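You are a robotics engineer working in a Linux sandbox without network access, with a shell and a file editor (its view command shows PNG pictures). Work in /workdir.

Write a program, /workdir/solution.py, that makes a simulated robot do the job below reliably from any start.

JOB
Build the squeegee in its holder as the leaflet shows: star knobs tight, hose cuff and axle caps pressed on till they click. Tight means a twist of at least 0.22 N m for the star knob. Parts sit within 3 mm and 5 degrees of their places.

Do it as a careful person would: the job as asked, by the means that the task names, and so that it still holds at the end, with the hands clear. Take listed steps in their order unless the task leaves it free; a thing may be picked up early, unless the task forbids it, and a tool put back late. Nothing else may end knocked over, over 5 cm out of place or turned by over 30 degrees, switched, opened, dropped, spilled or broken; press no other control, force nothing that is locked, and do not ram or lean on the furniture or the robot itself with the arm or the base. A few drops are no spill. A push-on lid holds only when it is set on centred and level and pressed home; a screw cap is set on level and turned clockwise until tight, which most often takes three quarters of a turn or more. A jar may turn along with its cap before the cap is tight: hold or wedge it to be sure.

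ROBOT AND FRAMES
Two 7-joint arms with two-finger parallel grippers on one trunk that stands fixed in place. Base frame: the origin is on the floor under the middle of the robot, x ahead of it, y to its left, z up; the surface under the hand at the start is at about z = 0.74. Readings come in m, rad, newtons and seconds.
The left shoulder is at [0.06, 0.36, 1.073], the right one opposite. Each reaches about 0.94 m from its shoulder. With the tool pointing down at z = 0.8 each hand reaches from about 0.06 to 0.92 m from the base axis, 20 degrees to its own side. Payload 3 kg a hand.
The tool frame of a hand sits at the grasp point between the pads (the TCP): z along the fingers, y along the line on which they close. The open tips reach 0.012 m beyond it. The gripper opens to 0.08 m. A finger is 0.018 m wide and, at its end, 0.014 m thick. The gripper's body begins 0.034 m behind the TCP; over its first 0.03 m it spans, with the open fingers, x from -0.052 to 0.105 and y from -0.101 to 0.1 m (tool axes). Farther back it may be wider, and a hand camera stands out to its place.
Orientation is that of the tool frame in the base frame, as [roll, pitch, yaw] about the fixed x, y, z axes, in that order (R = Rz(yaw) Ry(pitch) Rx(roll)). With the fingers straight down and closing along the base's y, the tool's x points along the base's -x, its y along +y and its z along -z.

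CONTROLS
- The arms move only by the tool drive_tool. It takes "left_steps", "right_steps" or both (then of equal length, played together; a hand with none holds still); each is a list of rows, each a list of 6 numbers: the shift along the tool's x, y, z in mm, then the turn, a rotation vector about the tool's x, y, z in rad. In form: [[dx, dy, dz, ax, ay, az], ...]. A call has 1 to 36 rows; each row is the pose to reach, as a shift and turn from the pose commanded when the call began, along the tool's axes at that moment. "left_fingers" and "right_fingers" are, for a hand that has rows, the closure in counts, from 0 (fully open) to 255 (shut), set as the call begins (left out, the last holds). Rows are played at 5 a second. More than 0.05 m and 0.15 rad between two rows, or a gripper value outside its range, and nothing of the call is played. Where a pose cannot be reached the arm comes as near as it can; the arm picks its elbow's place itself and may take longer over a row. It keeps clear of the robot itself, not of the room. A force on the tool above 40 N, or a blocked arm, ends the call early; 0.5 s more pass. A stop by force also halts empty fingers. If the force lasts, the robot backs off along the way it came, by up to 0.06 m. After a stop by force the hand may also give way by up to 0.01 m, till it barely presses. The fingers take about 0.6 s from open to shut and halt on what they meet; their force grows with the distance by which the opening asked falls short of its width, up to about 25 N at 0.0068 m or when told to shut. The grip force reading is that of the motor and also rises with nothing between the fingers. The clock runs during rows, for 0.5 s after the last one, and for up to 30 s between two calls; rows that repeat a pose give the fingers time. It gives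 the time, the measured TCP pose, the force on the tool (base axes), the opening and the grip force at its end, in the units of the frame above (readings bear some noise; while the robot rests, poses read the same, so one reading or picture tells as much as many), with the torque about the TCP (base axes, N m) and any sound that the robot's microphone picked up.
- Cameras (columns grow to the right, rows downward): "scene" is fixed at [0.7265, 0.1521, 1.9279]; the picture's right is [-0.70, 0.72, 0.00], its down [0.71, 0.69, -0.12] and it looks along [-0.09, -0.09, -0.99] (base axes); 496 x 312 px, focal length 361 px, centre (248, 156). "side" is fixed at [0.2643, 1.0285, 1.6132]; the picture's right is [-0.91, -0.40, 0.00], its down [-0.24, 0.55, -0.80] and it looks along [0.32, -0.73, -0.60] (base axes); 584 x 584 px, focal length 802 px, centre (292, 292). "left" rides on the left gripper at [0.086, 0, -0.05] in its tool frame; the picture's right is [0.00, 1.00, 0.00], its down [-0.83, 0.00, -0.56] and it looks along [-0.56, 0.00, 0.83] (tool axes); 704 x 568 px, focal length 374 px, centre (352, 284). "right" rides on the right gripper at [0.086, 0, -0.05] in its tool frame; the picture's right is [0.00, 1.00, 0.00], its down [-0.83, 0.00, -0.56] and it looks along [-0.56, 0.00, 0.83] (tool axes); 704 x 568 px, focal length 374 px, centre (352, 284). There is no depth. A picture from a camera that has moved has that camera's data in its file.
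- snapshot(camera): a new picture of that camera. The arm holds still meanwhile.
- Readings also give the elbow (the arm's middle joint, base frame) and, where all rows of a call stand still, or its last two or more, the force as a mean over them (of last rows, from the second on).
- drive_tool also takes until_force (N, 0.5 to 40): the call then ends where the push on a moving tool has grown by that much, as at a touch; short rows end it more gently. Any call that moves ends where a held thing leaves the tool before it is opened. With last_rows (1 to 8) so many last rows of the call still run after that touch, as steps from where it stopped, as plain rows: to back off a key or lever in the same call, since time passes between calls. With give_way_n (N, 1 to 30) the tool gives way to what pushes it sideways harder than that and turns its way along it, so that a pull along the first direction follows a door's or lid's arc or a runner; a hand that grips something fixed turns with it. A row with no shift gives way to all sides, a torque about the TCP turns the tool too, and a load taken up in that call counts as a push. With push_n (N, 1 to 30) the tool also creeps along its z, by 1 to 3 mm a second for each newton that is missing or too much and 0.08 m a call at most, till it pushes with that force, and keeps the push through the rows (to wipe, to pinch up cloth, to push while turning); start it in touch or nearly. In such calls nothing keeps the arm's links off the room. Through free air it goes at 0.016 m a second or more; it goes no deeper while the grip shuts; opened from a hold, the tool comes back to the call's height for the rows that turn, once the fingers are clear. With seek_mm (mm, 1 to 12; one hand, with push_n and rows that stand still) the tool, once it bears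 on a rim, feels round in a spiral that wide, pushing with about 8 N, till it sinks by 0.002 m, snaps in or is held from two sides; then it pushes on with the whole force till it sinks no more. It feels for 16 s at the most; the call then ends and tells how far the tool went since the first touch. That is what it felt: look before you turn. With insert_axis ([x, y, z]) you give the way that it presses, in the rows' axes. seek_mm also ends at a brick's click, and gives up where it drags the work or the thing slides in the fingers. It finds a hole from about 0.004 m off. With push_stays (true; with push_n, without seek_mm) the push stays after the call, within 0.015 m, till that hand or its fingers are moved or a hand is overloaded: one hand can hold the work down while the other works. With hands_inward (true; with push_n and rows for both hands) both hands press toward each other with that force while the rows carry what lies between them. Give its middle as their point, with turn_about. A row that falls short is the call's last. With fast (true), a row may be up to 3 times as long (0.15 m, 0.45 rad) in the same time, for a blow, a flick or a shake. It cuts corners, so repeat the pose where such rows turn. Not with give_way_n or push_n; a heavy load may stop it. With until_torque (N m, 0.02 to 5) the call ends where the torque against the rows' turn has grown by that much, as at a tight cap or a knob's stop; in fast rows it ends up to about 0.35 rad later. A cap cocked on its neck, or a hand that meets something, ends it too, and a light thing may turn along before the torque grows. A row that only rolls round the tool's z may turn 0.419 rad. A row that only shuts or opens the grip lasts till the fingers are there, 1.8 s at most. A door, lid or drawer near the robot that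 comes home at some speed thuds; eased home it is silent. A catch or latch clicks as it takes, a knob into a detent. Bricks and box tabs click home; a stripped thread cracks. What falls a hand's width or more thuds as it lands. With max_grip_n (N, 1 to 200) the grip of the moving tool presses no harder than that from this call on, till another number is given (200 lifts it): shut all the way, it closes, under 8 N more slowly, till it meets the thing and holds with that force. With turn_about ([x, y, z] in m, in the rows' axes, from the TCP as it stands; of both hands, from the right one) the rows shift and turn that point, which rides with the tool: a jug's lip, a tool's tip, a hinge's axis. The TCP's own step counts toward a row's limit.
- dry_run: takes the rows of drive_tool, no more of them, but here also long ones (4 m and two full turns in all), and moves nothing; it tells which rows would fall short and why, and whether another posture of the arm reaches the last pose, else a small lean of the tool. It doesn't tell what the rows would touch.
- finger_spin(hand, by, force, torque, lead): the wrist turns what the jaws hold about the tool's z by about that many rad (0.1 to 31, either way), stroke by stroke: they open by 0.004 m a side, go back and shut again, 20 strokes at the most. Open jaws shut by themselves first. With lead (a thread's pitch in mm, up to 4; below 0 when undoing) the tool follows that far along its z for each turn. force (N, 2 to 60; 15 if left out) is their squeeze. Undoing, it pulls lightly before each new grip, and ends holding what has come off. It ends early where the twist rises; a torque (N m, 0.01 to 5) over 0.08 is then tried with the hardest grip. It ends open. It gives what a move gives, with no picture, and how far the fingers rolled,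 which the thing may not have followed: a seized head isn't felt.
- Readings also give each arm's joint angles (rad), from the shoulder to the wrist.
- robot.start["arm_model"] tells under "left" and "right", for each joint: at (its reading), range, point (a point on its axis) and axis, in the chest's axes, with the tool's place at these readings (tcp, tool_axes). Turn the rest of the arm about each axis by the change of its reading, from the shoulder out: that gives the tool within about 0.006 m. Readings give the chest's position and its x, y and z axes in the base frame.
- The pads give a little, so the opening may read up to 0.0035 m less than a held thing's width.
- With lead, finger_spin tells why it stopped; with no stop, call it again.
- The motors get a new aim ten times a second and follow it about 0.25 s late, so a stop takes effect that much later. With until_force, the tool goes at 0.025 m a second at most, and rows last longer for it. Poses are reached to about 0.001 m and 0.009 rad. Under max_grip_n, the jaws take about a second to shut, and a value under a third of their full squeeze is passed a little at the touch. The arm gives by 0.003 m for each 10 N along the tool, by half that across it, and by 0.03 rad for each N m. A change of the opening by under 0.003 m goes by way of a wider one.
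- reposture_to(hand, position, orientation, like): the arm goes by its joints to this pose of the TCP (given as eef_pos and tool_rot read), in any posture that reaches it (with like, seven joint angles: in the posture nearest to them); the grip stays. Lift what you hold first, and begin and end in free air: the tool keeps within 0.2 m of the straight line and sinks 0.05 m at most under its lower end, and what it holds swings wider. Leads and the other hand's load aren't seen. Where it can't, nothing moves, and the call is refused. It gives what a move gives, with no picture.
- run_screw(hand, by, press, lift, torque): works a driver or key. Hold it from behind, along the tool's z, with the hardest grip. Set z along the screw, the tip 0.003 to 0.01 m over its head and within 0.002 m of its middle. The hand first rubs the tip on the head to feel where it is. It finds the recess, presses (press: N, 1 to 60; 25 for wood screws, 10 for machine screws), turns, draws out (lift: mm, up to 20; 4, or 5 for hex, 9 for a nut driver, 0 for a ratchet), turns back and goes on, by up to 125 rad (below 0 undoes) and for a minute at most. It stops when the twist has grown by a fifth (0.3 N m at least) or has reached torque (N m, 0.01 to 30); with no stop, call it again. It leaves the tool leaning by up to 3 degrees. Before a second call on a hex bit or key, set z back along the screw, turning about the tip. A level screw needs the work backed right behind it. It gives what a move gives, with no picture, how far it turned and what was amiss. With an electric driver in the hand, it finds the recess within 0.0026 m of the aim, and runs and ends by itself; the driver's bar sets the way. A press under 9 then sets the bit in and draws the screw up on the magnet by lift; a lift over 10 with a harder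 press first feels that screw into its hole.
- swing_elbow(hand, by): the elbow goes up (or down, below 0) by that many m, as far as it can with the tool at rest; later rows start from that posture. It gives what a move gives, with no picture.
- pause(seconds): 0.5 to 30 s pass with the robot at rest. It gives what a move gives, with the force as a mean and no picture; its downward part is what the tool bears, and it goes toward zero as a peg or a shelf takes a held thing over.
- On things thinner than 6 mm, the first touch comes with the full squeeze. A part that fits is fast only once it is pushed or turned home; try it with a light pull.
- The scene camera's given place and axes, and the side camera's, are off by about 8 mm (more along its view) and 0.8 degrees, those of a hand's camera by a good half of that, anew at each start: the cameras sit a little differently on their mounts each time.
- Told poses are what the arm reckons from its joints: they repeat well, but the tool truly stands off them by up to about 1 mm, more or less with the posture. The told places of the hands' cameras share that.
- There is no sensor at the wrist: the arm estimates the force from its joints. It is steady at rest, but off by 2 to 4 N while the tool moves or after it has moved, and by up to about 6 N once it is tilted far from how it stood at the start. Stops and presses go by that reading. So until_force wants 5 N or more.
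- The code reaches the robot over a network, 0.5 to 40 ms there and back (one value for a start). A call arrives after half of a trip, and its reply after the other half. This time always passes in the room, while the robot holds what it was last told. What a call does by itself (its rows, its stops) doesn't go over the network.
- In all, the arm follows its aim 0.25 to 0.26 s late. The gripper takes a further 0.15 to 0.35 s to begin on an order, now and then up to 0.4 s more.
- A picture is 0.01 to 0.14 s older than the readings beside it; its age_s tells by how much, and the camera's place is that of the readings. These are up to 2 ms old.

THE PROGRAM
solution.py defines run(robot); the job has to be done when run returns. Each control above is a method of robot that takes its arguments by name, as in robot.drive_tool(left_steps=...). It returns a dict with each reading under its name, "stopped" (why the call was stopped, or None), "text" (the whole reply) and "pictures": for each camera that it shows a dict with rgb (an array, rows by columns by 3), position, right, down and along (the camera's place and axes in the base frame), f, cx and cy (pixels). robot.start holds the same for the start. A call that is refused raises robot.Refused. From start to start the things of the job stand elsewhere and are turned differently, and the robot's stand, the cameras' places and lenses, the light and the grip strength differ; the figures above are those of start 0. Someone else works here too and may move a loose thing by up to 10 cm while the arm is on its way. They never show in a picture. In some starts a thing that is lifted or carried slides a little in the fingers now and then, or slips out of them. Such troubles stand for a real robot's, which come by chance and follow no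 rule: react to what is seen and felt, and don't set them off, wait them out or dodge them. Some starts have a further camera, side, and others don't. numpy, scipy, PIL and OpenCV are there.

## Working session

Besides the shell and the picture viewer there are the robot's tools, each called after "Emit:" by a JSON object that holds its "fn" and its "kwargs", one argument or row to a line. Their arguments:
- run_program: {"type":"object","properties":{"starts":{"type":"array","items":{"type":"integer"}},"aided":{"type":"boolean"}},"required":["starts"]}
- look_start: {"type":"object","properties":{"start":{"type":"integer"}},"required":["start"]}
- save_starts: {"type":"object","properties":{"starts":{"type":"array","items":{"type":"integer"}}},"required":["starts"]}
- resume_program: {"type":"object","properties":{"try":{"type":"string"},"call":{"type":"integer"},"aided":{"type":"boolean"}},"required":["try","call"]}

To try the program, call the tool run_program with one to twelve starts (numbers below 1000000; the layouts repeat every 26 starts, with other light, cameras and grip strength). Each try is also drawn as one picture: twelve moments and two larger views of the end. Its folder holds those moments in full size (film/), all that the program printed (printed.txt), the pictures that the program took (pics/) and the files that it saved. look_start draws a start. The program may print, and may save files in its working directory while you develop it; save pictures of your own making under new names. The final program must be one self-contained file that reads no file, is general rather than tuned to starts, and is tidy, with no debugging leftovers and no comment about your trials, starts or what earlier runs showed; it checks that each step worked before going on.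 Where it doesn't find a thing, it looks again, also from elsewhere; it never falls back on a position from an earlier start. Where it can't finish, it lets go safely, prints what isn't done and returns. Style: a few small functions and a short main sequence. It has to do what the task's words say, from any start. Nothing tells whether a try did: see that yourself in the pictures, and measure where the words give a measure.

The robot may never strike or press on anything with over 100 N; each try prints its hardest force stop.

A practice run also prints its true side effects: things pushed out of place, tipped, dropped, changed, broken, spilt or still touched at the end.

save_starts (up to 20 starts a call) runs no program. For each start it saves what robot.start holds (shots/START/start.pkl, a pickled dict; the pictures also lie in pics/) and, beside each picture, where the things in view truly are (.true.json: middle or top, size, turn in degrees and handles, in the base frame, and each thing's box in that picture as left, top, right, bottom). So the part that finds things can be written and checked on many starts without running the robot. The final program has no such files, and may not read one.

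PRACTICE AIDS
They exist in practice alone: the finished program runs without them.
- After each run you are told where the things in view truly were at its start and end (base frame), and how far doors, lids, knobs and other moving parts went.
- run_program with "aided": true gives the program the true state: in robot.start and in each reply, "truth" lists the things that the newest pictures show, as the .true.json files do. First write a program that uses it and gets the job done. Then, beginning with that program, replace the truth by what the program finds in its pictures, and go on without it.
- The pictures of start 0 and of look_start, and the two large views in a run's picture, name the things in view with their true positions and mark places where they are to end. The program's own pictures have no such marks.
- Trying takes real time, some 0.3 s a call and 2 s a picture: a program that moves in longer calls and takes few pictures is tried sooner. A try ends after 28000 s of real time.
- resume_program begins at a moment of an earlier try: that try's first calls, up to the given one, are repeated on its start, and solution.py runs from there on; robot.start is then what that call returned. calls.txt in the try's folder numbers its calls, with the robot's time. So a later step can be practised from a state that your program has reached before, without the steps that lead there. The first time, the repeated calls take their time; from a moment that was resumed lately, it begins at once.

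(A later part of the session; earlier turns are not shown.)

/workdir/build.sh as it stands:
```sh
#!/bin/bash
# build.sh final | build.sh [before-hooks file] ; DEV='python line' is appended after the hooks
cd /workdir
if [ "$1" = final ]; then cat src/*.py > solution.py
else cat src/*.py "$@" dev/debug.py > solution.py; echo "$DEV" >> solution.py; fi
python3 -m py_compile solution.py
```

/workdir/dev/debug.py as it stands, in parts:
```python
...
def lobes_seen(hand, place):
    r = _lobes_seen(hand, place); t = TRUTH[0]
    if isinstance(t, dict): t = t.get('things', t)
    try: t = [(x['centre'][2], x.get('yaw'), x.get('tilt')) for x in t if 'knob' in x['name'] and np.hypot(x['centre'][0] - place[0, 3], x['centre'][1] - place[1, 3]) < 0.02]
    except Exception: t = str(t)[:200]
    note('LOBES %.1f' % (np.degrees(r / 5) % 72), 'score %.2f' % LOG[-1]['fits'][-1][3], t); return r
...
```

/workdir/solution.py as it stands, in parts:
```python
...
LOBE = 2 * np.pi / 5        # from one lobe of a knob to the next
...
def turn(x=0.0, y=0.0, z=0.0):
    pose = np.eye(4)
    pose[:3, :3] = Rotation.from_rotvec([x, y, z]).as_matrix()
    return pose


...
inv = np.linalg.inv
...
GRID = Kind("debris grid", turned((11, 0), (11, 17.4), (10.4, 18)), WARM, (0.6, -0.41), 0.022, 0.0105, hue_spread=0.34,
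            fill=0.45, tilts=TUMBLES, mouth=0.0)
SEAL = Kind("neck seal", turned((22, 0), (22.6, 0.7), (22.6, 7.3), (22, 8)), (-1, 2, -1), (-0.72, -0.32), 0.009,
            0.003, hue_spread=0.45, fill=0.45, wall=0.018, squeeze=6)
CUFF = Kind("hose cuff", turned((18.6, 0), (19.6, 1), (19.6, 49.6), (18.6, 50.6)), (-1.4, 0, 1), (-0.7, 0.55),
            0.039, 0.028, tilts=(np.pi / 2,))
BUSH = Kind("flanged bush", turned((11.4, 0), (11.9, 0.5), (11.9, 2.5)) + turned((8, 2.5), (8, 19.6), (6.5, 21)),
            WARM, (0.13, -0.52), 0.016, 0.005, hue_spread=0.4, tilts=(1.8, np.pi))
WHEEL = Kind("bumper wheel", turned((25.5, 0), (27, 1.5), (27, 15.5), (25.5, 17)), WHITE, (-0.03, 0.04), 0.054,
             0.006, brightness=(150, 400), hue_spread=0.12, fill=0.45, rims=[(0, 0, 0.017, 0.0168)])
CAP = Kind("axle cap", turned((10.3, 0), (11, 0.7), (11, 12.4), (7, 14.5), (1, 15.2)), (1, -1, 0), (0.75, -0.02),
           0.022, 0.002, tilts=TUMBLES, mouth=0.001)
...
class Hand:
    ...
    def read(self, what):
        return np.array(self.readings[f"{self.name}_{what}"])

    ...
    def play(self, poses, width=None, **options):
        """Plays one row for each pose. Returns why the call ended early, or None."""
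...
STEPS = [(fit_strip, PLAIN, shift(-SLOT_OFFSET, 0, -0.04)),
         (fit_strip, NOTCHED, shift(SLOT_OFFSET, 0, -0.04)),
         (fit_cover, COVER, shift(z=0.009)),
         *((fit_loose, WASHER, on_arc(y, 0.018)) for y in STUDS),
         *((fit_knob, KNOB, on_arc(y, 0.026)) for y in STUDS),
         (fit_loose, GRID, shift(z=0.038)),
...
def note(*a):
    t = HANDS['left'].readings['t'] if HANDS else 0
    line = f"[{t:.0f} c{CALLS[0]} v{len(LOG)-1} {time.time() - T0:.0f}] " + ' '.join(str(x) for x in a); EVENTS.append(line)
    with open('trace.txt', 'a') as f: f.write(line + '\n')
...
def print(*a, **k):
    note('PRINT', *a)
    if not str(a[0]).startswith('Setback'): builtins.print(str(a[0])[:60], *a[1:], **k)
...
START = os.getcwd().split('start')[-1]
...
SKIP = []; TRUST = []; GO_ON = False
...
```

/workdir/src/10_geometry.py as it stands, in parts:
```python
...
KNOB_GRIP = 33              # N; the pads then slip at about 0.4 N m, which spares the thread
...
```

```bash
cd /workdir && cat > dev/x3.py <<'E'
_screw_down = screw_down
STAIRS = [0]
def stage(hand, place, stroke, g, n):
    start = hand.aim; note('STAIR', g)
    def swung(angles): return [place @ turn(z=-a) @ inv(place) @ start for a in angles]
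    for i in range(n):
        angle = min(stroke, .75 * LOBE)
        hand.play(swung([0, 0, *np.linspace(0, angle, round(8 * angle) + 1)]), 0, max_grip_n=g)
        if i >= n - 2:
            hand.play([hand.aim] * 5); t1 = hand.read('ft_torque'); f1 = hand.read('ft_force'); gf = float(hand.read('grip_force'))
            hand.play([hand.aim] * 6, 0.045); note('STATIC', g, gf, t1 - hand.read('ft_torque'), f1 - hand.read('ft_force'))
        hand.play([hand.aim] * 2 + swung(np.linspace(angle, 0, 4)[1:]), 0.045, fast=True)
        lobes_seen(hand, place)
def screw_down(hand, place, stroke):
    global KNOB_GRIP
    if int(START) not in (81, 51) or STAIRS[0] >= 3: KNOB_GRIP = 33; return _screw_down(hand, place, stroke)
    STAIRS[0] += 1; KNOB_GRIP = 20.5; note('STAIR start')
    r = _screw_down(hand, place, stroke)
    for g, n in ((20.5, 2), (26, 4), (33, 4), (40, 4), (200, 4)): stage(hand, place, stroke, g, n)
    return r
if int(START) in (81, 51): SKIP.extend([GRID, SEAL, CUFF, BUSH, WHEEL, CAP])
E
DEV="$(cat dev/x3.py)" ./build.sh && python3 -m pyflakes solution.py 2>/dev/null | head; python3 - <<'E'
import os
os.makedirs('/tmp/x_start81',exist_ok=True); os.chdir('/tmp/x_start81')
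exec(open('/workdir/solution.py').read())
print(len(STEPS), SKIP)
E
```

```text
20 [debris grid, neck seal, hose cuff, flanged bush, bumper wheel, axle cap]
```

Emit:
{"fn": "run_program", "kwargs": {
  "starts": [81,51,82,90,91,97,102,85,94,80,95,100],
  "aided": true
}}

```text
start 81: the program ran to its end; ended at 1947 s after 878 calls; force stops 1, the hardest at 55 N; side effects: none; picture: runs/028_start81/film.png
truly, at the start (base frame, m): notched rubber strip middle [0.657, 0.1, 0.764], turned -90.0 degrees; plain rubber strip middle [0.612, 0.1, 0.764], turned -90.0 degrees; clamp cover middle [0.736, 0.115, 0.744], turned -90.0 degrees; thick washer middle [0.565, 0.209, 0.744], turned 2.0 degrees; thick washer middle [0.728, 0.344, 0.744], turned 105.0 degrees; thick washer middle [0.616, -0.223, 0.744], turned -87.0 degrees; thick washer middle [0.565, 0.023, 0.744], turned 123.0 degrees; flanged bush middle [0.639, 0.404, 0.75], turned -17.0 degrees; bumper wheel middle [0.636, 0.475, 0.748], turned 63.0 degrees; flanged bush middle [0.917, -0.152, 0.75], turned -53.0 degrees; bumper wheel middle [0.738, -0.157, 0.748], turned 79.0 degrees; neck seal middle [0.755, 0.494, 0.744], turned 173.0 degrees; debris grid middle [0.675, -0.272, 0.749], turned 45.0 degrees; star knob middle [0.834, 0.427, 0.753], turned 42.0 degrees; star knob middle [0.618, 0.342, 0.753], turned 58.0 degrees; star knob middle [0.658, -0.141, 0.753], turned 110.0 degrees
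truly, at the end (base frame, m): notched rubber strip middle [0.84, 0.1, 0.776], turned -90.0 degrees; plain rubber strip middle [0.795, 0.101, 0.776], turned -90.0 degrees; clamp cover middle [0.817, 0.1, 0.805], turned -90.0 degrees; thick washer middle [0.808, 0.159, 0.814], turned -20.0 degrees; thick washer middle [0.82, 0.234, 0.814], turned 66.0 degrees; thick washer middle [0.821, -0.036, 0.814], turned -77.0 degrees; thick washer middle [0.808, 0.039, 0.814], turned 107.0 degrees; flanged bush middle [0.639, 0.404, 0.75], turned -17.0 degrees; bumper wheel middle [0.636, 0.475, 0.748], turned 63.0 degrees; flanged bush middle [0.745, -0.351, 0.75], turned -66.0 degrees; bumper wheel middle [0.743, -0.229, 0.748], turned 81.0 degrees; neck seal middle [0.755, 0.494, 0.744], turned 173.0 degrees; debris grid middle [0.675, -0.272, 0.749], turned 45.0 degrees; star knob middle [0.821, 0.234, 0.831], turned -45.0 degrees; star knob middle [0.808, 0.159, 0.831], turned -60.0 degrees; star knob middle [0.808, 0.039, 0.831], turned 52.0 degrees
The squeegee is built.
real s 4429 cpu 94

start 51: the program ran to its end; ended at 2830 s after 1241 calls; force stops 1, the hardest at 40 N; side effects: none; picture: runs/028_start51/film.png
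truly, at the start (base frame, m): notched rubber strip middle [0.657, 0.0, 0.764], turned -90.0 degrees; plain rubber strip middle [0.59, 0.022, 0.764], turned -90.0 degrees; clamp cover middle [0.72, 0.0, 0.744], turned -90.0 degrees; thick washer middle [0.857, 0.246, 0.744], turned 34.0 degrees; thick washer middle [0.62, 0.242, 0.744], turned -126.0 degrees; thick washer middle [0.633, -0.457, 0.744], turned -81.0 degrees; thick washer middle [0.809, -0.22, 0.744], turned 62.0 degrees; flanged bush middle [0.804, 0.434, 0.75], turned -172.0 degrees; bumper wheel middle [0.654, 0.336, 0.748], turned 139.0 degrees; flanged bush middle [0.844, -0.378, 0.75], turned -23.0 degrees; bumper wheel middle [0.868, -0.295, 0.748], turned -115.0 degrees; neck seal middle [0.864, 0.335, 0.744], turned -93.0 degrees; debris grid middle [0.724, -0.411, 0.749], turned -132.0 degrees; star knob middle [0.707, 0.213, 0.753], turned 144.0 degrees; star knob middle [0.77, 0.232, 0.753], turned 79.0 degrees; star knob middle [0.861, -0.085, 0.753], turned 147.0 degrees
truly, at the end (base frame, m): notched rubber strip middle [0.84, 0.001, 0.776], turned -90.0 degrees; plain rubber strip middle [0.796, 0.002, 0.776], turned -90.0 degrees; clamp cover middle [0.817, 0.0, 0.805], turned -90.0 degrees; thick washer middle [0.821, 0.135, 0.814], turned 71.0 degrees; thick washer middle [0.807, 0.06, 0.814], turned -147.0 degrees; thick washer middle [0.821, -0.136, 0.814], turned -56.0 degrees; thick washer middle [0.808, -0.061, 0.814], turned 0.0 degrees; flanged bush middle [0.804, 0.434, 0.75], turned -172.0 degrees; bumper wheel middle [0.654, 0.336, 0.748], turned 139.0 degrees; flanged bush middle [0.844, -0.378, 0.75], turned -23.0 degrees; bumper wheel middle [0.868, -0.295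, 0.748], turned -115.0 degrees; neck seal middle [0.864, 0.335, 0.744], turned -93.0 degrees; debris grid middle [0.724, -0.411, 0.749], turned -132.0 degrees; star knob middle [0.808, 0.06, 0.831], turned 50.0 degrees; star knob middle [0.821, 0.135, 0.831], turned -15.0 degrees; star knob middle [0.808, -0.06, 0.831], turned 62.0 degrees
Not done: star knob, debris grid, neck seal, hose cuff, flan
real s 4955 cpu 177

start 82: the program ran to its end; ended at 1709 s after 753 calls; force stops 0; side effects: none; picture: runs/028_start82/film.png
truly, at the start (base frame, m): notched rubber strip middle [0.7, 0.014, 0.764], turned -90.0 degrees; plain rubber strip middle [0.641, 0.001, 0.764], turned -87.0 degrees; clamp cover middle [0.783, -0.016, 0.744], turned -91.0 degrees; thick washer middle [0.659, 0.331, 0.744], turned 154.0 degrees; thick washer middle [0.692, 0.42, 0.744], turned -151.0 degrees; thick washer middle [0.7, -0.19, 0.744], turned -86.0 degrees; thick washer middle [0.643, -0.333, 0.744], turned 77.0 degrees; flanged bush middle [0.734, 0.277, 0.75], turned -100.0 degrees; bumper wheel middle [0.817, 0.239, 0.748], turned -30.0 degrees; flanged bush middle [0.724, -0.395, 0.75], turned 42.0 degrees; bumper wheel middle [0.723, -0.3, 0.748], turned -126.0 degrees; neck seal middle [0.838, 0.426, 0.744], turned 76.0 degrees; debris grid middle [0.675, -0.408, 0.749], turned 165.0 degrees; star knob middle [0.678, 0.258, 0.753], turned 13.0 degrees; star knob middle [0.842, 0.324, 0.753], turned 118.0 degrees; star knob middle [0.811, -0.385, 0.753], turned -4.0 degrees
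truly, at the end (base frame, m): notched rubber strip middle [0.889, 0.0, 0.776], turned -90.0 degrees; plain rubber strip middle [0.845, 0.0, 0.776], turned -90.0 degrees; clamp cover middle [0.867, -0.001, 0.805], turned -90.0 degrees; thick washer middle [0.858, 0.06, 0.814], turned 134.0 degrees; thick washer middle [0.87, 0.135, 0.814], turned -177.0 degrees; thick washer middle [0.858, -0.06, 0.814], turned -84.0 degrees; thick washer middle [0.87, -0.135, 0.814], turned 119.0 degrees; flanged bush middle [0.89, 0.205, 0.802], turned -123.0 degrees; bumper wheel middle [0.89, 0.205, 0.803], turned -85.0 degrees; flanged bush middle [0.89, -0.205, 0.802], turned 78.0 degrees; bumper wheel middle [0.89, -0.205, 0.803], turned -50.0 degrees; neck seal middle [0.854, 0.0, 0.814], turned 56.0 degrees; debris grid middle [0.855, 0.0, 0.839], turned -163.0 degrees; star knob middle [0.858, 0.06, 0.831], turned -78.0 degrees; star knob middle [0.87, 0.135, 0.831], turned 64.0 degrees; star knob middle [0.87, -0.135, 0.831], turned -111.0 degrees
The squeegee is built.
real s 3821 cpu 80

start 90: the program ran to its end; ended at 1905 s after 867 calls; force stops 0; side effects: none; picture: runs/028_start90/film.png
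truly, at the start (base frame, m): notched rubber strip middle [0.707, 0.05, 0.764], turned -90.0 degrees; plain rubber strip middle [0.639, 0.037, 0.764], turned -88.0 degrees; clamp cover middle [0.779, 0.048, 0.744], turned -89.0 degrees; thick washer middle [0.828, 0.319, 0.744], turned -8.0 degrees; thick washer middle [0.834, 0.381, 0.744], turned 23.0 degrees; thick washer middle [0.707, -0.518, 0.744], turned 178.0 degrees; thick washer middle [0.658, -0.407, 0.744], turned -120.0 degrees; flanged bush middle [0.873, 0.446, 0.75], turned -38.0 degrees; bumper wheel middle [0.756, 0.333, 0.748], turned 22.0 degrees; flanged bush middle [0.684, -0.338, 0.75], turned -159.0 degrees; bumper wheel middle [0.881, -0.455, 0.748], turned 100.0 degrees; neck seal middle [0.781, 0.451, 0.744], turned 35.0 degrees; debris grid middle [0.766, -0.303, 0.749], turned -121.0 degrees; star knob middle [0.656, 0.367, 0.753], turned 106.0 degrees; star knob middle [0.664, 0.261, 0.753], turned 71.0 degrees; star knob middle [0.761, -0.197, 0.753], turned -49.0 degrees
truly, at the end (base frame, m): notched rubber strip middle [0.89, 0.05, 0.776], turned -90.0 degrees; plain rubber strip middle [0.845, 0.051, 0.776], turned -90.0 degrees; clamp cover middle [0.868, 0.05, 0.805], turned -90.0 degrees; thick washer middle [0.858, 0.109, 0.814], turned -26.0 degrees; thick washer middle [0.871, 0.184, 0.814], turned 1.0 degrees; thick washer middle [0.871, -0.085, 0.814], turned -158.0 degrees; thick washer middle [0.858, -0.01, 0.814], turned -89.0 degrees; flanged bush middle [0.89, 0.254, 0.802], turned -14.0 degrees; bumper wheel middle [0.89, 0.254, 0.803], turned -39.0 degrees; flanged bush middle [0.891, -0.155, 0.802], turned -129.0 degrees; bumper wheel middle [0.891, -0.155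, 0.803], turned 168.0 degrees; neck seal middle [0.855, 0.05, 0.814], turned 13.0 degrees; debris grid middle [0.855, 0.049, 0.839], turned -99.0 degrees; star knob middle [0.87, 0.185, 0.831], turned 3.0 degrees; star knob middle [0.858, 0.11, 0.831], turned 14.0 degrees; star knob middle [0.858, -0.01, 0.831], turned -148.0 degrees
The squeegee is built.
real s 4264 cpu 73

start 91: the program ran to its end; ended at 1681 s after 757 calls; force stops 0; side effects: none; picture: runs/028_start91/film.png
truly, at the start (base frame, m): notched rubber strip middle [0.707, 0.0, 0.764], turned -90.0 degrees; plain rubber strip middle [0.662, 0.0, 0.764], turned -90.0 degrees; clamp cover middle [0.788, 0.011, 0.744], turned -94.0 degrees; thick washer middle [0.847, 0.213, 0.744], turned 169.0 degrees; thick washer middle [0.727, 0.393, 0.744], turned -31.0 degrees; thick washer middle [0.866, -0.272, 0.744], turned -151.0 degrees; thick washer middle [0.827, -0.414, 0.744], turned 71.0 degrees; flanged bush middle [0.827, 0.449, 0.75], turned -114.0 degrees; bumper wheel middle [0.735, 0.265, 0.748], turned 138.0 degrees; flanged bush middle [0.696, -0.413, 0.75], turned -80.0 degrees; bumper wheel middle [0.779, -0.312, 0.748], turned -148.0 degrees; neck seal middle [0.834, 0.361, 0.744], turned 57.0 degrees; debris grid middle [0.648, -0.255, 0.749], turned 101.0 degrees; star knob middle [0.729, 0.45, 0.753], turned -43.0 degrees; star knob middle [0.653, 0.216, 0.753], turned -104.0 degrees; star knob middle [0.766, -0.204, 0.753], turned 102.0 degrees
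truly, at the end (base frame, m): notched rubber strip middle [0.889, 0.0, 0.776], turned -90.0 degrees; plain rubber strip middle [0.845, 0.0, 0.776], turned -90.0 degrees; clamp cover middle [0.867, 0.0, 0.805], turned -90.0 degrees; thick washer middle [0.857, 0.06, 0.814], turned 170.0 degrees; thick washer middle [0.87, 0.135, 0.814], turned -68.0 degrees; thick washer middle [0.858, -0.06, 0.814], turned -156.0 degrees; thick washer middle [0.87, -0.135, 0.814], turned 79.0 degrees; flanged bush middle [0.89, 0.205, 0.802], turned -151.0 degrees; bumper wheel middle [0.89, 0.205, 0.803], turned 66.0 degrees; flanged bush middle [0.891, -0.205, 0.802], turned -44.0 degrees; bumper wheel middle [0.891, -0.205, 0.803], turned -73.0 degrees; neck seal middle [0.855, -0.001, 0.814], turned 24.0 degrees; debris grid middle [0.855, 0.0, 0.839], turned 122.0 degrees; star knob middle [0.87, 0.135, 0.831], turned -143.0 degrees; star knob middle [0.858, 0.06, 0.831], turned 148.0 degrees; star knob middle [0.858, -0.06, 0.831], turned -2.0 degrees
The squeegee is built.
real s 3722 cpu 81

start 97: the program ran to its end; ended at 1677 s after 744 calls; force stops 0; side effects: none; picture: runs/028_start97/film.png
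truly, at the start (base frame, m): notched rubber strip middle [0.707, 0.0, 0.764], turned -90.0 degrees; plain rubber strip middle [0.662, 0.0, 0.764], turned -90.0 degrees; clamp cover middle [0.792, -0.012, 0.744], turned -91.0 degrees; thick washer middle [0.756, 0.204, 0.744], turned -135.0 degrees; thick washer middle [0.838, 0.382, 0.744], turned -62.0 degrees; thick washer middle [0.62, -0.048, 0.744], turned 6.0 degrees; thick washer middle [0.764, -0.339, 0.744], turned -95.0 degrees; flanged bush middle [0.666, 0.257, 0.75], turned -110.0 degrees; bumper wheel middle [0.772, 0.296, 0.748], turned 1.0 degrees; flanged bush middle [0.639, -0.388, 0.75], turned -84.0 degrees; bumper wheel middle [0.697, -0.509, 0.748], turned 20.0 degrees; neck seal middle [0.708, 0.387, 0.744], turned 62.0 degrees; debris grid middle [0.824, -0.441, 0.749], turned 10.0 degrees; star knob middle [0.871, 0.299, 0.753], turned -17.0 degrees; star knob middle [0.896, 0.367, 0.753], turned -139.0 degrees; star knob middle [0.706, -0.38, 0.753], turned 92.0 degrees
truly, at the end (base frame, m): notched rubber strip middle [0.888, 0.002, 0.776], turned -90.0 degrees; plain rubber strip middle [0.844, 0.001, 0.776], turned -90.0 degrees; clamp cover middle [0.867, 0.0, 0.805], turned -90.0 degrees; thick washer middle [0.857, 0.06, 0.814], turned -141.0 degrees; thick washer middle [0.87, 0.135, 0.814], turned -82.0 degrees; thick washer middle [0.857, -0.06, 0.814], turned -9.0 degrees; thick washer middle [0.87, -0.135, 0.814], turned -85.0 degrees; flanged bush middle [0.891, 0.205, 0.802], turned -131.0 degrees; bumper wheel middle [0.89, 0.205, 0.803], turned -57.0 degrees; bumper wheel middle [0.891, -0.205, 0.803], turned 70.0 degrees; neck seal middle [0.855, 0.0, 0.814],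 turned 33.0 degrees; debris grid middle [0.855, 0.0, 0.839], turned 39.0 degrees; star knob middle [0.858, 0.06, 0.831], turned -86.0 degrees; star knob middle [0.87, 0.135, 0.831], turned 153.0 degrees; star knob middle [0.871, -0.135, 0.831], turned -7.0 degrees; star knob middle [0.858, -0.06, 0.831], turned -166.0 degrees
The squeegee is built.
real s 3813 cpu 70

start 102: the program ran to its end; ended at 1821 s after 847 calls; force stops 0; side effects: none; picture: runs/028_start102/film.png
truly, at the start (base frame, m): notched rubber strip middle [0.707, 0.15, 0.764], turned -90.0 degrees; plain rubber strip middle [0.662, 0.15, 0.764], turned -90.0 degrees; clamp cover middle [0.781, 0.159, 0.744], turned -91.0 degrees; thick washer middle [0.848, 0.434, 0.744], turned 48.0 degrees; thick washer middle [0.689, 0.493, 0.744], turned 114.0 degrees; thick washer middle [0.75, -0.268, 0.744], turned -10.0 degrees; thick washer middle [0.691, -0.163, 0.744], turned -100.0 degrees; flanged bush middle [0.643, 0.382, 0.75], turned 138.0 degrees; bumper wheel middle [0.92, 0.462, 0.748], turned 21.0 degrees; flanged bush middle [0.657, -0.3, 0.75], turned -23.0 degrees; bumper wheel middle [0.762, -0.16, 0.748], turned -82.0 degrees; neck seal middle [0.793, 0.431, 0.744], turned -93.0 degrees; debris grid middle [0.63, -0.157, 0.749], turned -29.0 degrees; star knob middle [0.718, 0.38, 0.753], turned -75.0 degrees; star knob middle [0.75, 0.598, 0.753], turned 168.0 degrees; star knob middle [0.71, -0.073, 0.753], turned 20.0 degrees
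truly, at the end (base frame, m): notched rubber strip middle [0.889, 0.15, 0.776], turned -90.0 degrees; plain rubber strip middle [0.846, 0.151, 0.776], turned -90.0 degrees; clamp cover middle [0.867, 0.15, 0.805], turned -90.0 degrees; thick washer middle [0.858, 0.21, 0.814], turned 34.0 degrees; thick washer middle [0.87, 0.285, 0.814], turned 88.0 degrees; thick washer middle [0.87, 0.015, 0.814], turned 25.0 degrees; thick washer middle [0.858, 0.09, 0.814], turned -86.0 degrees; flanged bush middle [0.891, 0.355, 0.802], turned 169.0 degrees; bumper wheel middle [0.892, 0.355, 0.803], turned -85.0 degrees; flanged bush middle [0.89, -0.055, 0.802], turned 1.0 degrees; bumper wheel middle [0.89, -0.055, 0.803], turned -70.0 degrees; neck seal middle [0.855, 0.15, 0.814], turned -92.0 degrees; debris grid middle [0.855, 0.15, 0.839], turned 14.0 degrees; star knob middle [0.858, 0.21, 0.831], turned 178.0 degrees; star knob middle [0.871, 0.285, 0.831], turned 74.0 degrees; star knob middle [0.858, 0.09, 0.831], turned -48.0 degrees
The squeegee is built.
real s 4025 cpu 72

start 85: the program ran to its end; ended at 1788 s after 847 calls; force stops 0; side effects: none; picture: runs/028_start85/film.png
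truly, at the start (base frame, m): notched rubber strip middle [0.657, 0.0, 0.764], turned -90.0 degrees; plain rubber strip middle [0.603, 0.0, 0.764], turned -91.0 degrees; clamp cover middle [0.72, 0.0, 0.744], turned -90.0 degrees; thick washer middle [0.662, 0.407, 0.744], turned -56.0 degrees; thick washer middle [0.743, 0.229, 0.744], turned -98.0 degrees; thick washer middle [0.723, -0.207, 0.744], turned -110.0 degrees; thick washer middle [0.684, -0.416, 0.744], turned 73.0 degrees; flanged bush middle [0.695, 0.501, 0.75], turned 145.0 degrees; bumper wheel middle [0.737, 0.29, 0.748], turned 170.0 degrees; flanged bush middle [0.59, -0.24, 0.75], turned -2.0 degrees; bumper wheel middle [0.645, -0.55, 0.748], turned 162.0 degrees; neck seal middle [0.844, 0.27, 0.744], turned 53.0 degrees; debris grid middle [0.824, -0.223, 0.749], turned 90.0 degrees; star knob middle [0.781, 0.403, 0.753], turned 110.0 degrees; star knob middle [0.599, 0.462, 0.753], turned -95.0 degrees; star knob middle [0.898, -0.257, 0.753], turned -88.0 degrees
truly, at the end (base frame, m): notched rubber strip middle [0.84, 0.0, 0.776], turned -90.0 degrees; plain rubber strip middle [0.796, 0.0, 0.776], turned -90.0 degrees; clamp cover middle [0.817, 0.0, 0.805], turned -90.0 degrees; thick washer middle [0.82, 0.134, 0.814], turned -81.0 degrees; thick washer middle [0.808, 0.06, 0.814], turned -47.0 degrees; thick washer middle [0.808, -0.06, 0.814], turned -113.0 degrees; thick washer middle [0.821, -0.135, 0.814], turned 81.0 degrees; flanged bush middle [0.84, 0.204, 0.802], turned 163.0 degrees; bumper wheel middle [0.84, 0.205, 0.803], turned -142.0 degrees; flanged bush middle [0.841, -0.205, 0.802], turned -43.0 degrees; bumper wheel middle [0.841, -0.205, 0.803], turned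 138.0 degrees; neck seal middle [0.805, 0.0, 0.814], turned 99.0 degrees; debris grid middle [0.805, -0.001, 0.839], turned 99.0 degrees; star knob middle [0.808, 0.06, 0.831], turned -7.0 degrees; star knob middle [0.82, 0.135, 0.831], turned 178.0 degrees; star knob middle [0.808, -0.06, 0.831], turned 162.0 degrees
The squeegee is built.
real s 3776 cpu 88

start 94: the program ran to its end; ended at 1794 s after 848 calls; force stops 0; side effects: none; picture: runs/028_start94/film.png
truly, at the start (base frame, m): notched rubber strip middle [0.653, -0.081, 0.764], turned -90.0 degrees; plain rubber strip middle [0.594, -0.095, 0.764], turned -92.0 degrees; clamp cover middle [0.72, -0.05, 0.744], turned -90.0 degrees; thick washer middle [0.67, 0.15, 0.744], turned 136.0 degrees; thick washer middle [0.648, 0.438, 0.744], turned -28.0 degrees; thick washer middle [0.812, -0.394, 0.744], turned -156.0 degrees; thick washer middle [0.613, -0.306, 0.744], turned 151.0 degrees; flanged bush middle [0.673, 0.251, 0.75], turned -149.0 degrees; bumper wheel middle [0.731, 0.163, 0.748], turned -87.0 degrees; flanged bush middle [0.892, -0.386, 0.75], turned -161.0 degrees; bumper wheel middle [0.792, -0.293, 0.748], turned 167.0 degrees; neck seal middle [0.713, 0.349, 0.744], turned -34.0 degrees; debris grid middle [0.785, -0.479, 0.749], turned -81.0 degrees; star knob middle [0.735, 0.254, 0.753], turned 12.0 degrees; star knob middle [0.587, 0.114, 0.753], turned -77.0 degrees; star knob middle [0.627, -0.371, 0.753], turned -165.0 degrees
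truly, at the end (base frame, m): notched rubber strip middle [0.84, -0.05, 0.776], turned -90.0 degrees; plain rubber strip middle [0.796, -0.05, 0.776], turned -90.0 degrees; clamp cover middle [0.817, -0.051, 0.805], turned -90.0 degrees; thick washer middle [0.808, 0.009, 0.814], turned 115.0 degrees; thick washer middle [0.82, 0.084, 0.814], turned -55.0 degrees; thick washer middle [0.821, -0.185, 0.814], turned -143.0 degrees; flanged bush middle [0.84, 0.155, 0.802], turned -111.0 degrees; bumper wheel middle [0.84, 0.154, 0.803], turned -169.0 degrees; flanged bush middle [0.842, -0.255, 0.802], turned 169.0 degrees; bumper wheel middle [0.842, -0.255, 0.803], turned 123.0 degrees; neck seal middle [0.805, -0.05, 0.814], turned -70.0 degrees; debris grid middle [0.805, -0.05, 0.839], turned -44.0 degrees; star knob middle [0.82, 0.085, 0.831], turned -79.0 degrees; star knob middle [0.808, 0.01, 0.831], turned 144.0 degrees; star knob middle [0.808, -0.11, 0.831], turned 86.0 degrees; star knob middle [0.821, -0.185, 0.831], turned -116.0 degrees
The squeegee is built.
real s 3868 cpu 78

start 80: the program ran to its end; ended at 1767 s after 811 calls; force stops 0; side effects: none; picture: runs/028_start80/film.png
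truly, at the start (base frame, m): notched rubber strip middle [0.657, 0.05, 0.764], turned -90.0 degrees; plain rubber strip middle [0.602, 0.009, 0.764], turned -89.0 degrees; clamp cover middle [0.732, 0.05, 0.744], turned -89.0 degrees; thick washer middle [0.701, 0.452, 0.744], turned 97.0 degrees; thick washer middle [0.699, 0.299, 0.744], turned -159.0 degrees; thick washer middle [0.753, -0.154, 0.744], turned -166.0 degrees; thick washer middle [0.808, -0.173, 0.744], turned 161.0 degrees; flanged bush middle [0.68, 0.369, 0.75], turned -52.0 degrees; bumper wheel middle [0.863, 0.296, 0.748], turned 87.0 degrees; flanged bush middle [0.812, -0.469, 0.75], turned -88.0 degrees; bumper wheel middle [0.638, -0.324, 0.748], turned 83.0 degrees; neck seal middle [0.671, 0.517, 0.744], turned 124.0 degrees; debris grid middle [0.856, -0.302, 0.749], turned 169.0 degrees; star knob middle [0.783, 0.385, 0.753], turned -180.0 degrees; star knob middle [0.614, 0.29, 0.753], turned 18.0 degrees; star knob middle [0.766, -0.23, 0.753], turned -34.0 degrees
truly, at the end (base frame, m): notched rubber strip middle [0.839, 0.051, 0.776], turned -90.0 degrees; plain rubber strip middle [0.795, 0.05, 0.776], turned -90.0 degrees; clamp cover middle [0.817, 0.05, 0.805], turned -90.0 degrees; thick washer middle [0.82, 0.184, 0.814], turned 67.0 degrees; thick washer middle [0.807, 0.109, 0.814], turned -174.0 degrees; thick washer middle [0.807, -0.011, 0.814], turned -167.0 degrees; thick washer middle [0.821, -0.086, 0.814], turned 97.0 degrees; flanged bush middle [0.84, 0.255, 0.802], turned -26.0 degrees; bumper wheel middle [0.84, 0.255, 0.803], turned -148.0 degrees; flanged bush middle [0.841, -0.155, 0.802], turned -109.0 degrees; bumper wheel middle [0.841, -0.155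, 0.803], turned 31.0 degrees; neck seal middle [0.804, 0.05, 0.814], turned 82.0 degrees; debris grid middle [0.805, 0.05, 0.839], turned -168.0 degrees; star knob middle [0.82, 0.185, 0.831], turned 74.0 degrees; star knob middle [0.808, 0.11, 0.831], turned -75.0 degrees; star knob middle [0.808, -0.01, 0.831], turned -152.0 degrees
The squeegee is built.
real s 3820 cpu 97

start 95: the program ran to its end; ended at 1773 s after 807 calls; force stops 0; side effects: none; picture: runs/028_start95/film.png
truly, at the start (base frame, m): notched rubber strip middle [0.657, 0.15, 0.764], turned -90.0 degrees; plain rubber strip middle [0.612, 0.15, 0.764], turned -90.0 degrees; clamp cover middle [0.74, 0.144, 0.744], turned -87.0 degrees; thick washer middle [0.786, 0.617, 0.744], turned 29.0 degrees; thick washer middle [0.568, 0.233, 0.744], turned -173.0 degrees; thick washer middle [0.639, -0.073, 0.744], turned -54.0 degrees; thick washer middle [0.804, -0.089, 0.744], turned 173.0 degrees; flanged bush middle [0.649, 0.373, 0.75], turned -85.0 degrees; bumper wheel middle [0.891, 0.287, 0.748], turned 20.0 degrees; flanged bush middle [0.873, -0.265, 0.75], turned 38.0 degrees; bumper wheel middle [0.831, -0.164, 0.748], turned -52.0 degrees; neck seal middle [0.648, 0.539, 0.744], turned 64.0 degrees; debris grid middle [0.608, -0.234, 0.749], turned -93.0 degrees; star knob middle [0.704, 0.395, 0.753], turned -20.0 degrees; star knob middle [0.719, 0.472, 0.753], turned 175.0 degrees; star knob middle [0.755, -0.288, 0.753], turned 42.0 degrees
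truly, at the end (base frame, m): notched rubber strip middle [0.839, 0.151, 0.776], turned -90.0 degrees; plain rubber strip middle [0.796, 0.151, 0.776], turned -90.0 degrees; clamp cover middle [0.816, 0.15, 0.805], turned -90.0 degrees; thick washer middle [0.82, 0.285, 0.814], turned 1.0 degrees; thick washer middle [0.808, 0.21, 0.814], turned 175.0 degrees; thick washer middle [0.808, 0.09, 0.814], turned -42.0 degrees; thick washer middle [0.82, 0.015, 0.814], turned 170.0 degrees; flanged bush middle [0.84, 0.355, 0.802], turned -57.0 degrees; bumper wheel middle [0.84, 0.356, 0.803], turned 97.0 degrees; flanged bush middle [0.842, -0.055, 0.802], turned 61.0 degrees; bumper wheel middle [0.842, -0.054, 0.803], turned 5.0 degrees; neck seal middle [0.805, 0.15, 0.814], turned 32.0 degrees; debris grid middle [0.805, 0.15, 0.839], turned -64.0 degrees; star knob middle [0.808, 0.21, 0.831], turned -91.0 degrees; star knob middle [0.82, 0.285, 0.831], turned 95.0 degrees; star knob middle [0.821, 0.015, 0.831], turned -113.0 degrees
The squeegee is built.
real s 3864 cpu 79

start 100: the program ran to its end; ended at 1689 s after 771 calls; force stops 0; side effects: none; picture: runs/028_start100/film.png
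truly, at the start (base frame, m): notched rubber strip middle [0.657, 0.1, 0.764], turned -90.0 degrees; plain rubber strip middle [0.612, 0.1, 0.764], turned -90.0 degrees; clamp cover middle [0.73, 0.084, 0.744], turned -89.0 degrees; thick washer middle [0.841, 0.321, 0.744], turned -154.0 degrees; thick washer middle [0.774, 0.5, 0.744], turned -112.0 degrees; thick washer middle [0.57, 0.028, 0.744], turned 89.0 degrees; thick washer middle [0.605, -0.178, 0.744], turned 99.0 degrees; flanged bush middle [0.928, 0.392, 0.75], turned 171.0 degrees; bumper wheel middle [0.713, 0.369, 0.748], turned -76.0 degrees; flanged bush middle [0.801, -0.197, 0.75], turned 26.0 degrees; bumper wheel middle [0.703, -0.149, 0.748], turned 37.0 degrees; neck seal middle [0.674, 0.451, 0.744], turned 154.0 degrees; debris grid middle [0.743, -0.214, 0.749], turned 177.0 degrees; star knob middle [0.608, 0.433, 0.753], turned -94.0 degrees; star knob middle [0.878, 0.48, 0.753], turned 85.0 degrees; star knob middle [0.611, -0.24, 0.753], turned -94.0 degrees
truly, at the end (base frame, m): notched rubber strip middle [0.84, 0.1, 0.776], turned -90.0 degrees; plain rubber strip middle [0.796, 0.101, 0.776], turned -90.0 degrees; clamp cover middle [0.817, 0.1, 0.805], turned -90.0 degrees; thick washer middle [0.808, 0.159, 0.814], turned -96.0 degrees; thick washer middle [0.82, 0.235, 0.814], turned -149.0 degrees; thick washer middle [0.807, 0.04, 0.814], turned 88.0 degrees; thick washer middle [0.82, -0.034, 0.814], turned 98.0 degrees; flanged bush middle [0.841, 0.305, 0.802], turned 97.0 degrees; bumper wheel middle [0.841, 0.305, 0.803], turned -29.0 degrees; flanged bush middle [0.841, -0.104, 0.802], turned -18.0 degrees; bumper wheel middle [0.841, -0.104, 0.803], turned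 -35.0 degrees; neck seal middle [0.805, 0.1, 0.814], turned 129.0 degrees; debris grid middle [0.805, 0.1, 0.839], turned -77.0 degrees; star knob middle [0.808, 0.16, 0.831], turned -168.0 degrees; star knob middle [0.82, 0.235, 0.831], turned 18.0 degrees; star knob middle [0.808, 0.04, 0.831], turned -150.0 degrees
The squeegee is built.
real s 3765 cpu 79
```

```bash
cd /workdir; for s in 81 51 82 90 91 97 102 85 94 80 95 100; do echo "== $s"; grep -h 'PRINT Setback' runs/028_start$s/trace.txt | cut -c1-130; done; for s in 81 51; do echo == $s; grep -h "STAIR\|STATIC\|LOBES" runs/028_start$s/trace.txt | sed -E 's/^\[[0-9]+ (c[0-9]+) [^]]*\]/\1/' | head -75 | cut -c1-120; done
```

```text
== 81
== 51
[279 c123 v29 400] PRINT Setback: the fingers struck the plain rubber strip.
[1850 c807 v156 3601] PRINT Setback: a move was refused: row 3 steps farther than a row can; nothing moved.
[2280 c988 v193 4458] PRINT Setback: no star knob was found.
[2358 c1024 v205 4515] PRINT Setback: no star knob was found.
[2436 c1060 v217 4577] PRINT Setback: no star knob was found.
[2516 c1096 v229 4653] PRINT Setback: no star knob was found.
[2595 c1132 v241 4731] PRINT Setback: no star knob was found.
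[2672 c1168 v253 4804] PRINT Setback: no star knob was found.
[2749 c1204 v265 4877] PRINT Setback: no star knob was found.
[2827 c1240 v277 4953] PRINT Setback: no star knob was found.
== 82
[828 c373 v65 1966] PRINT Setback: the star knob has slid in the fingers.
== 90
== 91
[258 c118 v35 430] PRINT Setback: a thick washer is not where it was.
== 97
== 102
[1485 c651 v92 3512] PRINT Setback: the left hand was stopped: stopped in row 23 (left hand): the held thing left the tool; the co
[1590 c714 v101 3641] PRINT Setback: the left hand was stopped: stopped in row 15 (left hand): the held thing left the tool; the c
== 85
== 94
[1534 c694 v104 3467] PRINT Setback: the left hand was stopped: stopped in row 17 (left hand): the held thing left the tool; the c
== 80
[259 c121 v35 401] PRINT Setback: a thick washer is not where it was.
[1461 c636 v98 3346] PRINT Setback: the left hand was stopped: stopped in row 21 (left hand): the held thing left the tool; the co
== 95
[608 c284 v56 1267] PRINT Setback: a star knob is not where it was.
[1139 c504 v83 2713] PRINT Setback: the star knob has slid in the fingers.
[1172 c522 v86 2744] PRINT Setback: the star knob has slid in the fingers.
== 100
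[1562 c694 v104 3547] PRINT Setback: the right hand was stopped: stopped in row 7 (right hand): the held thing left the tool; the 
[1613 c728 v111 3609] PRINT Setback: a axle cap is not where it was.
== 81
c265 STAIR start
c326 LOBES 25.4 score 0.56 [(0.831, 97.0, 0)]
c329 LOBES 44.3 score 0.62 [(0.831, 44.0, 0)]
c332 LOBES 20.1 score 0.64 [(0.831, 20.0, 0)]
c335 LOBES 16.7 score 0.63 [(0.831, 17.0, 0)]
c338 LOBES 14.6 score 0.56 [(0.831, 14.0, 0)]
c341 LOBES 13.5 score 0.54 [(0.831, 13.0, 0)]
c344 LOBES 11.2 score 0.56 [(0.831, 12.0, 0)]
c347 LOBES 11.2 score 0.52 [(0.831, 10.0, 0)]
c347 STAIR 20.5
c350 STATIC 20.5 19.5 [-0.06 -0.14  0.12] [-1.9  4.6  0.1]
c352 LOBES 8.0 score 0.54 [(0.831, 9.0, 0)]
c355 STATIC 20.5 18.7 [-0.16 -0.14  0.31] [0.  3.7 0. ]
c357 LOBES 7.4 score 0.50 [(0.831, 7.0, 0)]
c357 STAIR 26
c360 LOBES 3.8 score 0.49 [(0.831, 4.0, 0)]
c363 LOBES 1.8 score 0.54 [(0.831, 2.0, 0)]
c366 STATIC 26 23.1 [0.18 0.17 0.29] [0.1 3.5 0.7]
c368 LOBES 71.5 score 0.60 [(0.831, 0.0, 0)]
c371 STATIC 26 23.2 [0.03 0.   0.18] [-3.6  4.6  1.6]
c373 LOBES 70.6 score 0.65 [(0.831, -1.0, 0)]
c373 STAIR 33
c376 LOBES 62.6 score 0.67 [(0.831, -10.0, 0)]
c379 LOBES 57.3 score 0.45 [(0.831, -13.0, 0)]
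c382 STATIC 33 30.3 [-0.2   0.09  0.35] [-4.2  3.7  1.6]
c384 LOBES 55.7 score 0.53 [(0.831, -15.0, 0)]
c387 STATIC 33 29.5 [ 0.19 -0.03  0.11] [0.5 3.5 0.5]
c389 LOBES 53.6 score 0.54 [(0.831, -18.0, 0)]
c389 STAIR 40
c392 LOBES 38.7 score 0.54 [(0.831, -34.0, 0)]
c395 LOBES 34.8 score 0.49 [(0.831, -36.0, 0)]
c398 STATIC 40 43.2 [ 0.31 -0.21  0.4 ] [0.8 2.5 0.2]
c400 LOBES 33.5 score 0.59 [(0.831, -38.0, 0)]
c403 STATIC 40 42.7 [-0.2  -0.04  0.21] [-2.5  2.1  0.8]
c405 LOBES 31.1 score 0.51 [(0.831, -40.0, 0)]
c405 STAIR 200
c408 LOBES 30.0 score 0.58 [(0.831, -42.0, 0)]
c411 LOBES 28.4 score 0.59 [(0.831, -43.0, 0)]
c414 STATIC 200 43.2 [ 0.29 -0.09  0.26] [2.4 2.8 0.1]
c416 LOBES 26.7 score 0.57 [(0.831, -45.0, 0)]
c419 STATIC 200 42.0 [-0.2  -0.04  0.18] [-2.1  2.9  0.6]
c421 LOBES 25.3 score 0.64 [(0.831, -46.0, 0)]
c439 STAIR start
c500 LOBES 18.5 score 0.67 [(0.831, 90.0, 0)]
c503 LOBES 37.1 score 0.57 [(0.831, 36.0, 0)]
c506 LOBES 68.3 score 0.54 [(0.831, -4.0, 0)]
c509 LOBES 55.0 score 0.57 [(0.831, -17.0, 0)]
c512 LOBES 52.1 score 0.55 [(0.831, -19.0, 0)]
c515 LOBES 50.0 score 0.56 [(0.831, -22.0, 0)]
c518 LOBES 48.9 score 0.58 [(0.831, -23.0, 0)]
c521 LOBES 47.5 score 0.59 [(0.831, -24.0, 0)]
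c524 LOBES 46.6 score 0.54 [(0.831, -25.0, 0)]
c524 STAIR 20.5
c527 STATIC 20.5 18.1 [0.05 0.09 0.16] [0.  1.6 0. ]
c529 LOBES 45.3 score 0.55 [(0.831, -26.0, 0)]
c532 STATIC 20.5 17.3 [0.15 0.16 0.23] [-3.2  5.1  0.1]
c534 LOBES 44.6 score 0.58 [(0.831, -27.0, 0)]
c534 STAIR 26
c537 LOBES 43.6 score 0.48 [(0.831, -28.0, 0)]
c540 LOBES 42.6 score 0.60 [(0.831, -29.0, 0)]
c543 STATIC 26 22.5 [0.04 0.08 0.21] [-0.1  4.2  1.4]
c545 LOBES 41.8 score 0.64 [(0.831, -30.0, 0)]
c548 STATIC 26 21.9 [0.27 0.11 0.09] [0.2 2.3 0.2]
c550 LOBES 40.8 score 0.59 [(0.831, -31.0, 0)]
c550 STAIR 33
c553 LOBES 39.1 score 0.59 [(0.831, -34.0, 0)]
c556 LOBES 37.9 score 0.54 [(0.831, -35.0, 0)]
c559 STATIC 33 29.9 [-0.15  0.04  0.34] [ 0.   3.7 -0.1]
c561 LOBES 36.3 score 0.55 [(0.831, -37.0, 0)]
c564 STATIC 33 29.2 [-0.42  0.06  0.34] [2.9 5.1 0. ]
c566 LOBES 33.1 score 0.54 [(0.831, -38.0, 0)]
c566 STAIR 40
c569 LOBES 22.1 score 0.61 [(0.831, -50.0, 0)]
c572 LOBES 20.5 score 0.70 [(0.831, -51.0, 0)]
c575 STATIC 40 43.4 [-0.27 -0.2   0.08] [-1.6  4.1  0. ]
== 51
c271 STAIR start
c332 LOBES 50.4 score 0.66 [(0.831, 122.0, 0)]
c335 LOBES 68.4 score 0.59 [(0.831, 69.0, 0)]
c338 LOBES 41.7 score 0.64 [(0.831, 41.0, 0)]
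c341 LOBES 39.0 score 0.69 [(0.831, 39.0, 0)]
c344 LOBES 37.1 score 0.65 [(0.831, 37.0, 0)]
c347 LOBES 35.9 score 0.67 [(0.831, 36.0, 0)]
c350 LOBES 34.1 score 0.67 [(0.831, 34.0, 0)]
c353 LOBES 32.8 score 0.67 [(0.831, 33.0, 0)]
c353 STAIR 20.5
c356 STATIC 20.5 20.0 [0.02 0.   0.17] [-1.9  5.   2. ]
c358 LOBES 32.2 score 0.73 [(0.831, 32.0, 0)]
c361 STATIC 20.5 19.1 [-0.25 -0.02  0.07] [-1.1  4.8  0.4]
c363 LOBES 31.3 score 0.62 [(0.831, 31.0, 0)]
c363 STAIR 26
c366 LOBES 29.9 score 0.61 [(0.831, 30.0, 0)]
c369 LOBES 28.5 score 0.63 [(0.831, 29.0, 0)]
c372 STATIC 26 24.2 [-0.11 -0.07  0.16] [-0.7  3.   0.3]
c374 LOBES 27.0 score 0.64 [(0.831, 27.0, 0)]
c377 STATIC 26 24.3 [ 0.27 -0.09  0.18] [-3.4  3.4  2.2]
c379 LOBES 25.5 score 0.72 [(0.831, 26.0, 0)]
c379 STAIR 33
c382 LOBES 19.1 score 0.72 [(0.831, 19.0, 0)]
c385 LOBES 17.1 score 0.68 [(0.831, 17.0, 0)]
c388 STATIC 33 29.8 [-0.31  0.1   0.22] [ 0.8  4.3 -0.3]
c390 LOBES 15.5 score 0.67 [(0.831, 15.0, 0)]
c393 STATIC 33 30.5 [0.07 0.08 0.33] [-0.1  4.6  1.1]
c395 LOBES 13.9 score 0.62 [(0.831, 14.0, 0)]
c395 STAIR 40
c398 LOBES 69.4 score 0.66 [(0.831, -3.0, 0)]
c401 LOBES 67.0 score 0.58 [(0.831, -5.0, 0)]
c404 STATIC 40 43.5 [-0.46  0.21  0.6 ] [0.  6.7 0.2]
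c406 LOBES 64.9 score 0.65 [(0.831, -7.0, 0)]
c409 STATIC 40 43.1 [-0.42  0.2   0.28] [0.5 5.  0.7]
c411 LOBES 62.5 score 0.59 [(0.831, -10.0, 0)]
c411 STAIR 200
c414 LOBES 60.9 score 0.55 [(0.831, -11.0, 0)]
c417 LOBES 59.6 score 0.65 [(0.831, -12.0, 0)]
c420 STATIC 200 43.9 [-0.26 -0.11  0.09] [-2.6  3.3 -0.6]
c422 LOBES 57.9 score 0.63 [(0.831, -14.0, 0)]
c425 STATIC 200 43.3 [-0.46 -0.02  0.25] [1.5 4.3 2. ]
c427 LOBES 56.2 score 0.64 [(0.831, -16.0, 0)]
c444 STAIR start
c505 LOBES 37.5 score 0.70 [(0.831, -179.0, 0)]
c508 LOBES 55.3 score 0.67 [(0.831, 127.0, 0)]
c511 LOBES 23.2 score 0.67 [(0.831, 95.0, 0)]
c514 LOBES 22.1 score 0.63 [(0.831, 94.0, 0)]
c517 LOBES 20.5 score 0.69 [(0.831, 93.0, 0)]
c520 LOBES 19.1 score 0.65 [(0.831, 91.0, 0)]
c523 LOBES 18.0 score 0.70 [(0.831, 90.0, 0)]
c526 LOBES 16.9 score 0.70 [(0.831, 89.0, 0)]
c526 STAIR 20.5
c529 STATIC 20.5 19.5 [ 0.01 -0.21  0.23] [-3.6 -1.8 -1.6]
c531 LOBES 15.3 score 0.68 [(0.831, 87.0, 0)]
c534 STATIC 20.5 19.1 [-0.1   0.06  0.16] [-1.1 -1.2  0.5]
c536 LOBES 14.2 score 0.66 [(0.831, 86.0, 0)]
c536 STAIR 26
c539 LOBES 11.6 score 0.67 [(0.831, 84.0, 0)]
c542 LOBES 10.3 score 0.56 [(0.831, 82.0, 0)]
c545 STATIC 26 24.1 [0.2  0.   0.22] [ 1.3 -1.1  0.4]
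c547 LOBES 7.9 score 0.69 [(0.831, 80.0, 0)]
c550 STATIC 26 23.0 [-0.29  0.08  0.22] [ 0.5 -0.9  1.1]
c552 LOBES 6.9 score 0.61 [(0.831, 79.0, 0)]
c552 STAIR 33
c555 LOBES 5.1 score 0.63 [(0.831, 77.0, 0)]
c558 LOBES 3.8 score 0.72 [(0.831, 76.0, 0)]
c561 STATIC 33 29.7 [-0.26  0.01  0.06] [ 3.2 -3.   0.7]
c563 LOBES 2.7 score 0.68 [(0.831, 75.0, 0)]
c566 STATIC 33 28.9 [-0.05 -0.05  0.03] [ 1.2 -3.9  0.4]
c568 LOBES 1.7 score 0.66 [(0.831, 73.0, 0)]
c568 STAIR 40
c571 LOBES 59.7 score 0.66 [(0.831, 60.0, 0)]
c574 LOBES 58.0 score 0.65 [(0.831, 58.0, 0)]
c577 STATIC 40 43.3 [ 0.32 -0.03  0.34] [ 0.  -0.8  0.8]
c579 LOBES 56.2 score 0.59 [(0.831, 56.0, 0)]
```

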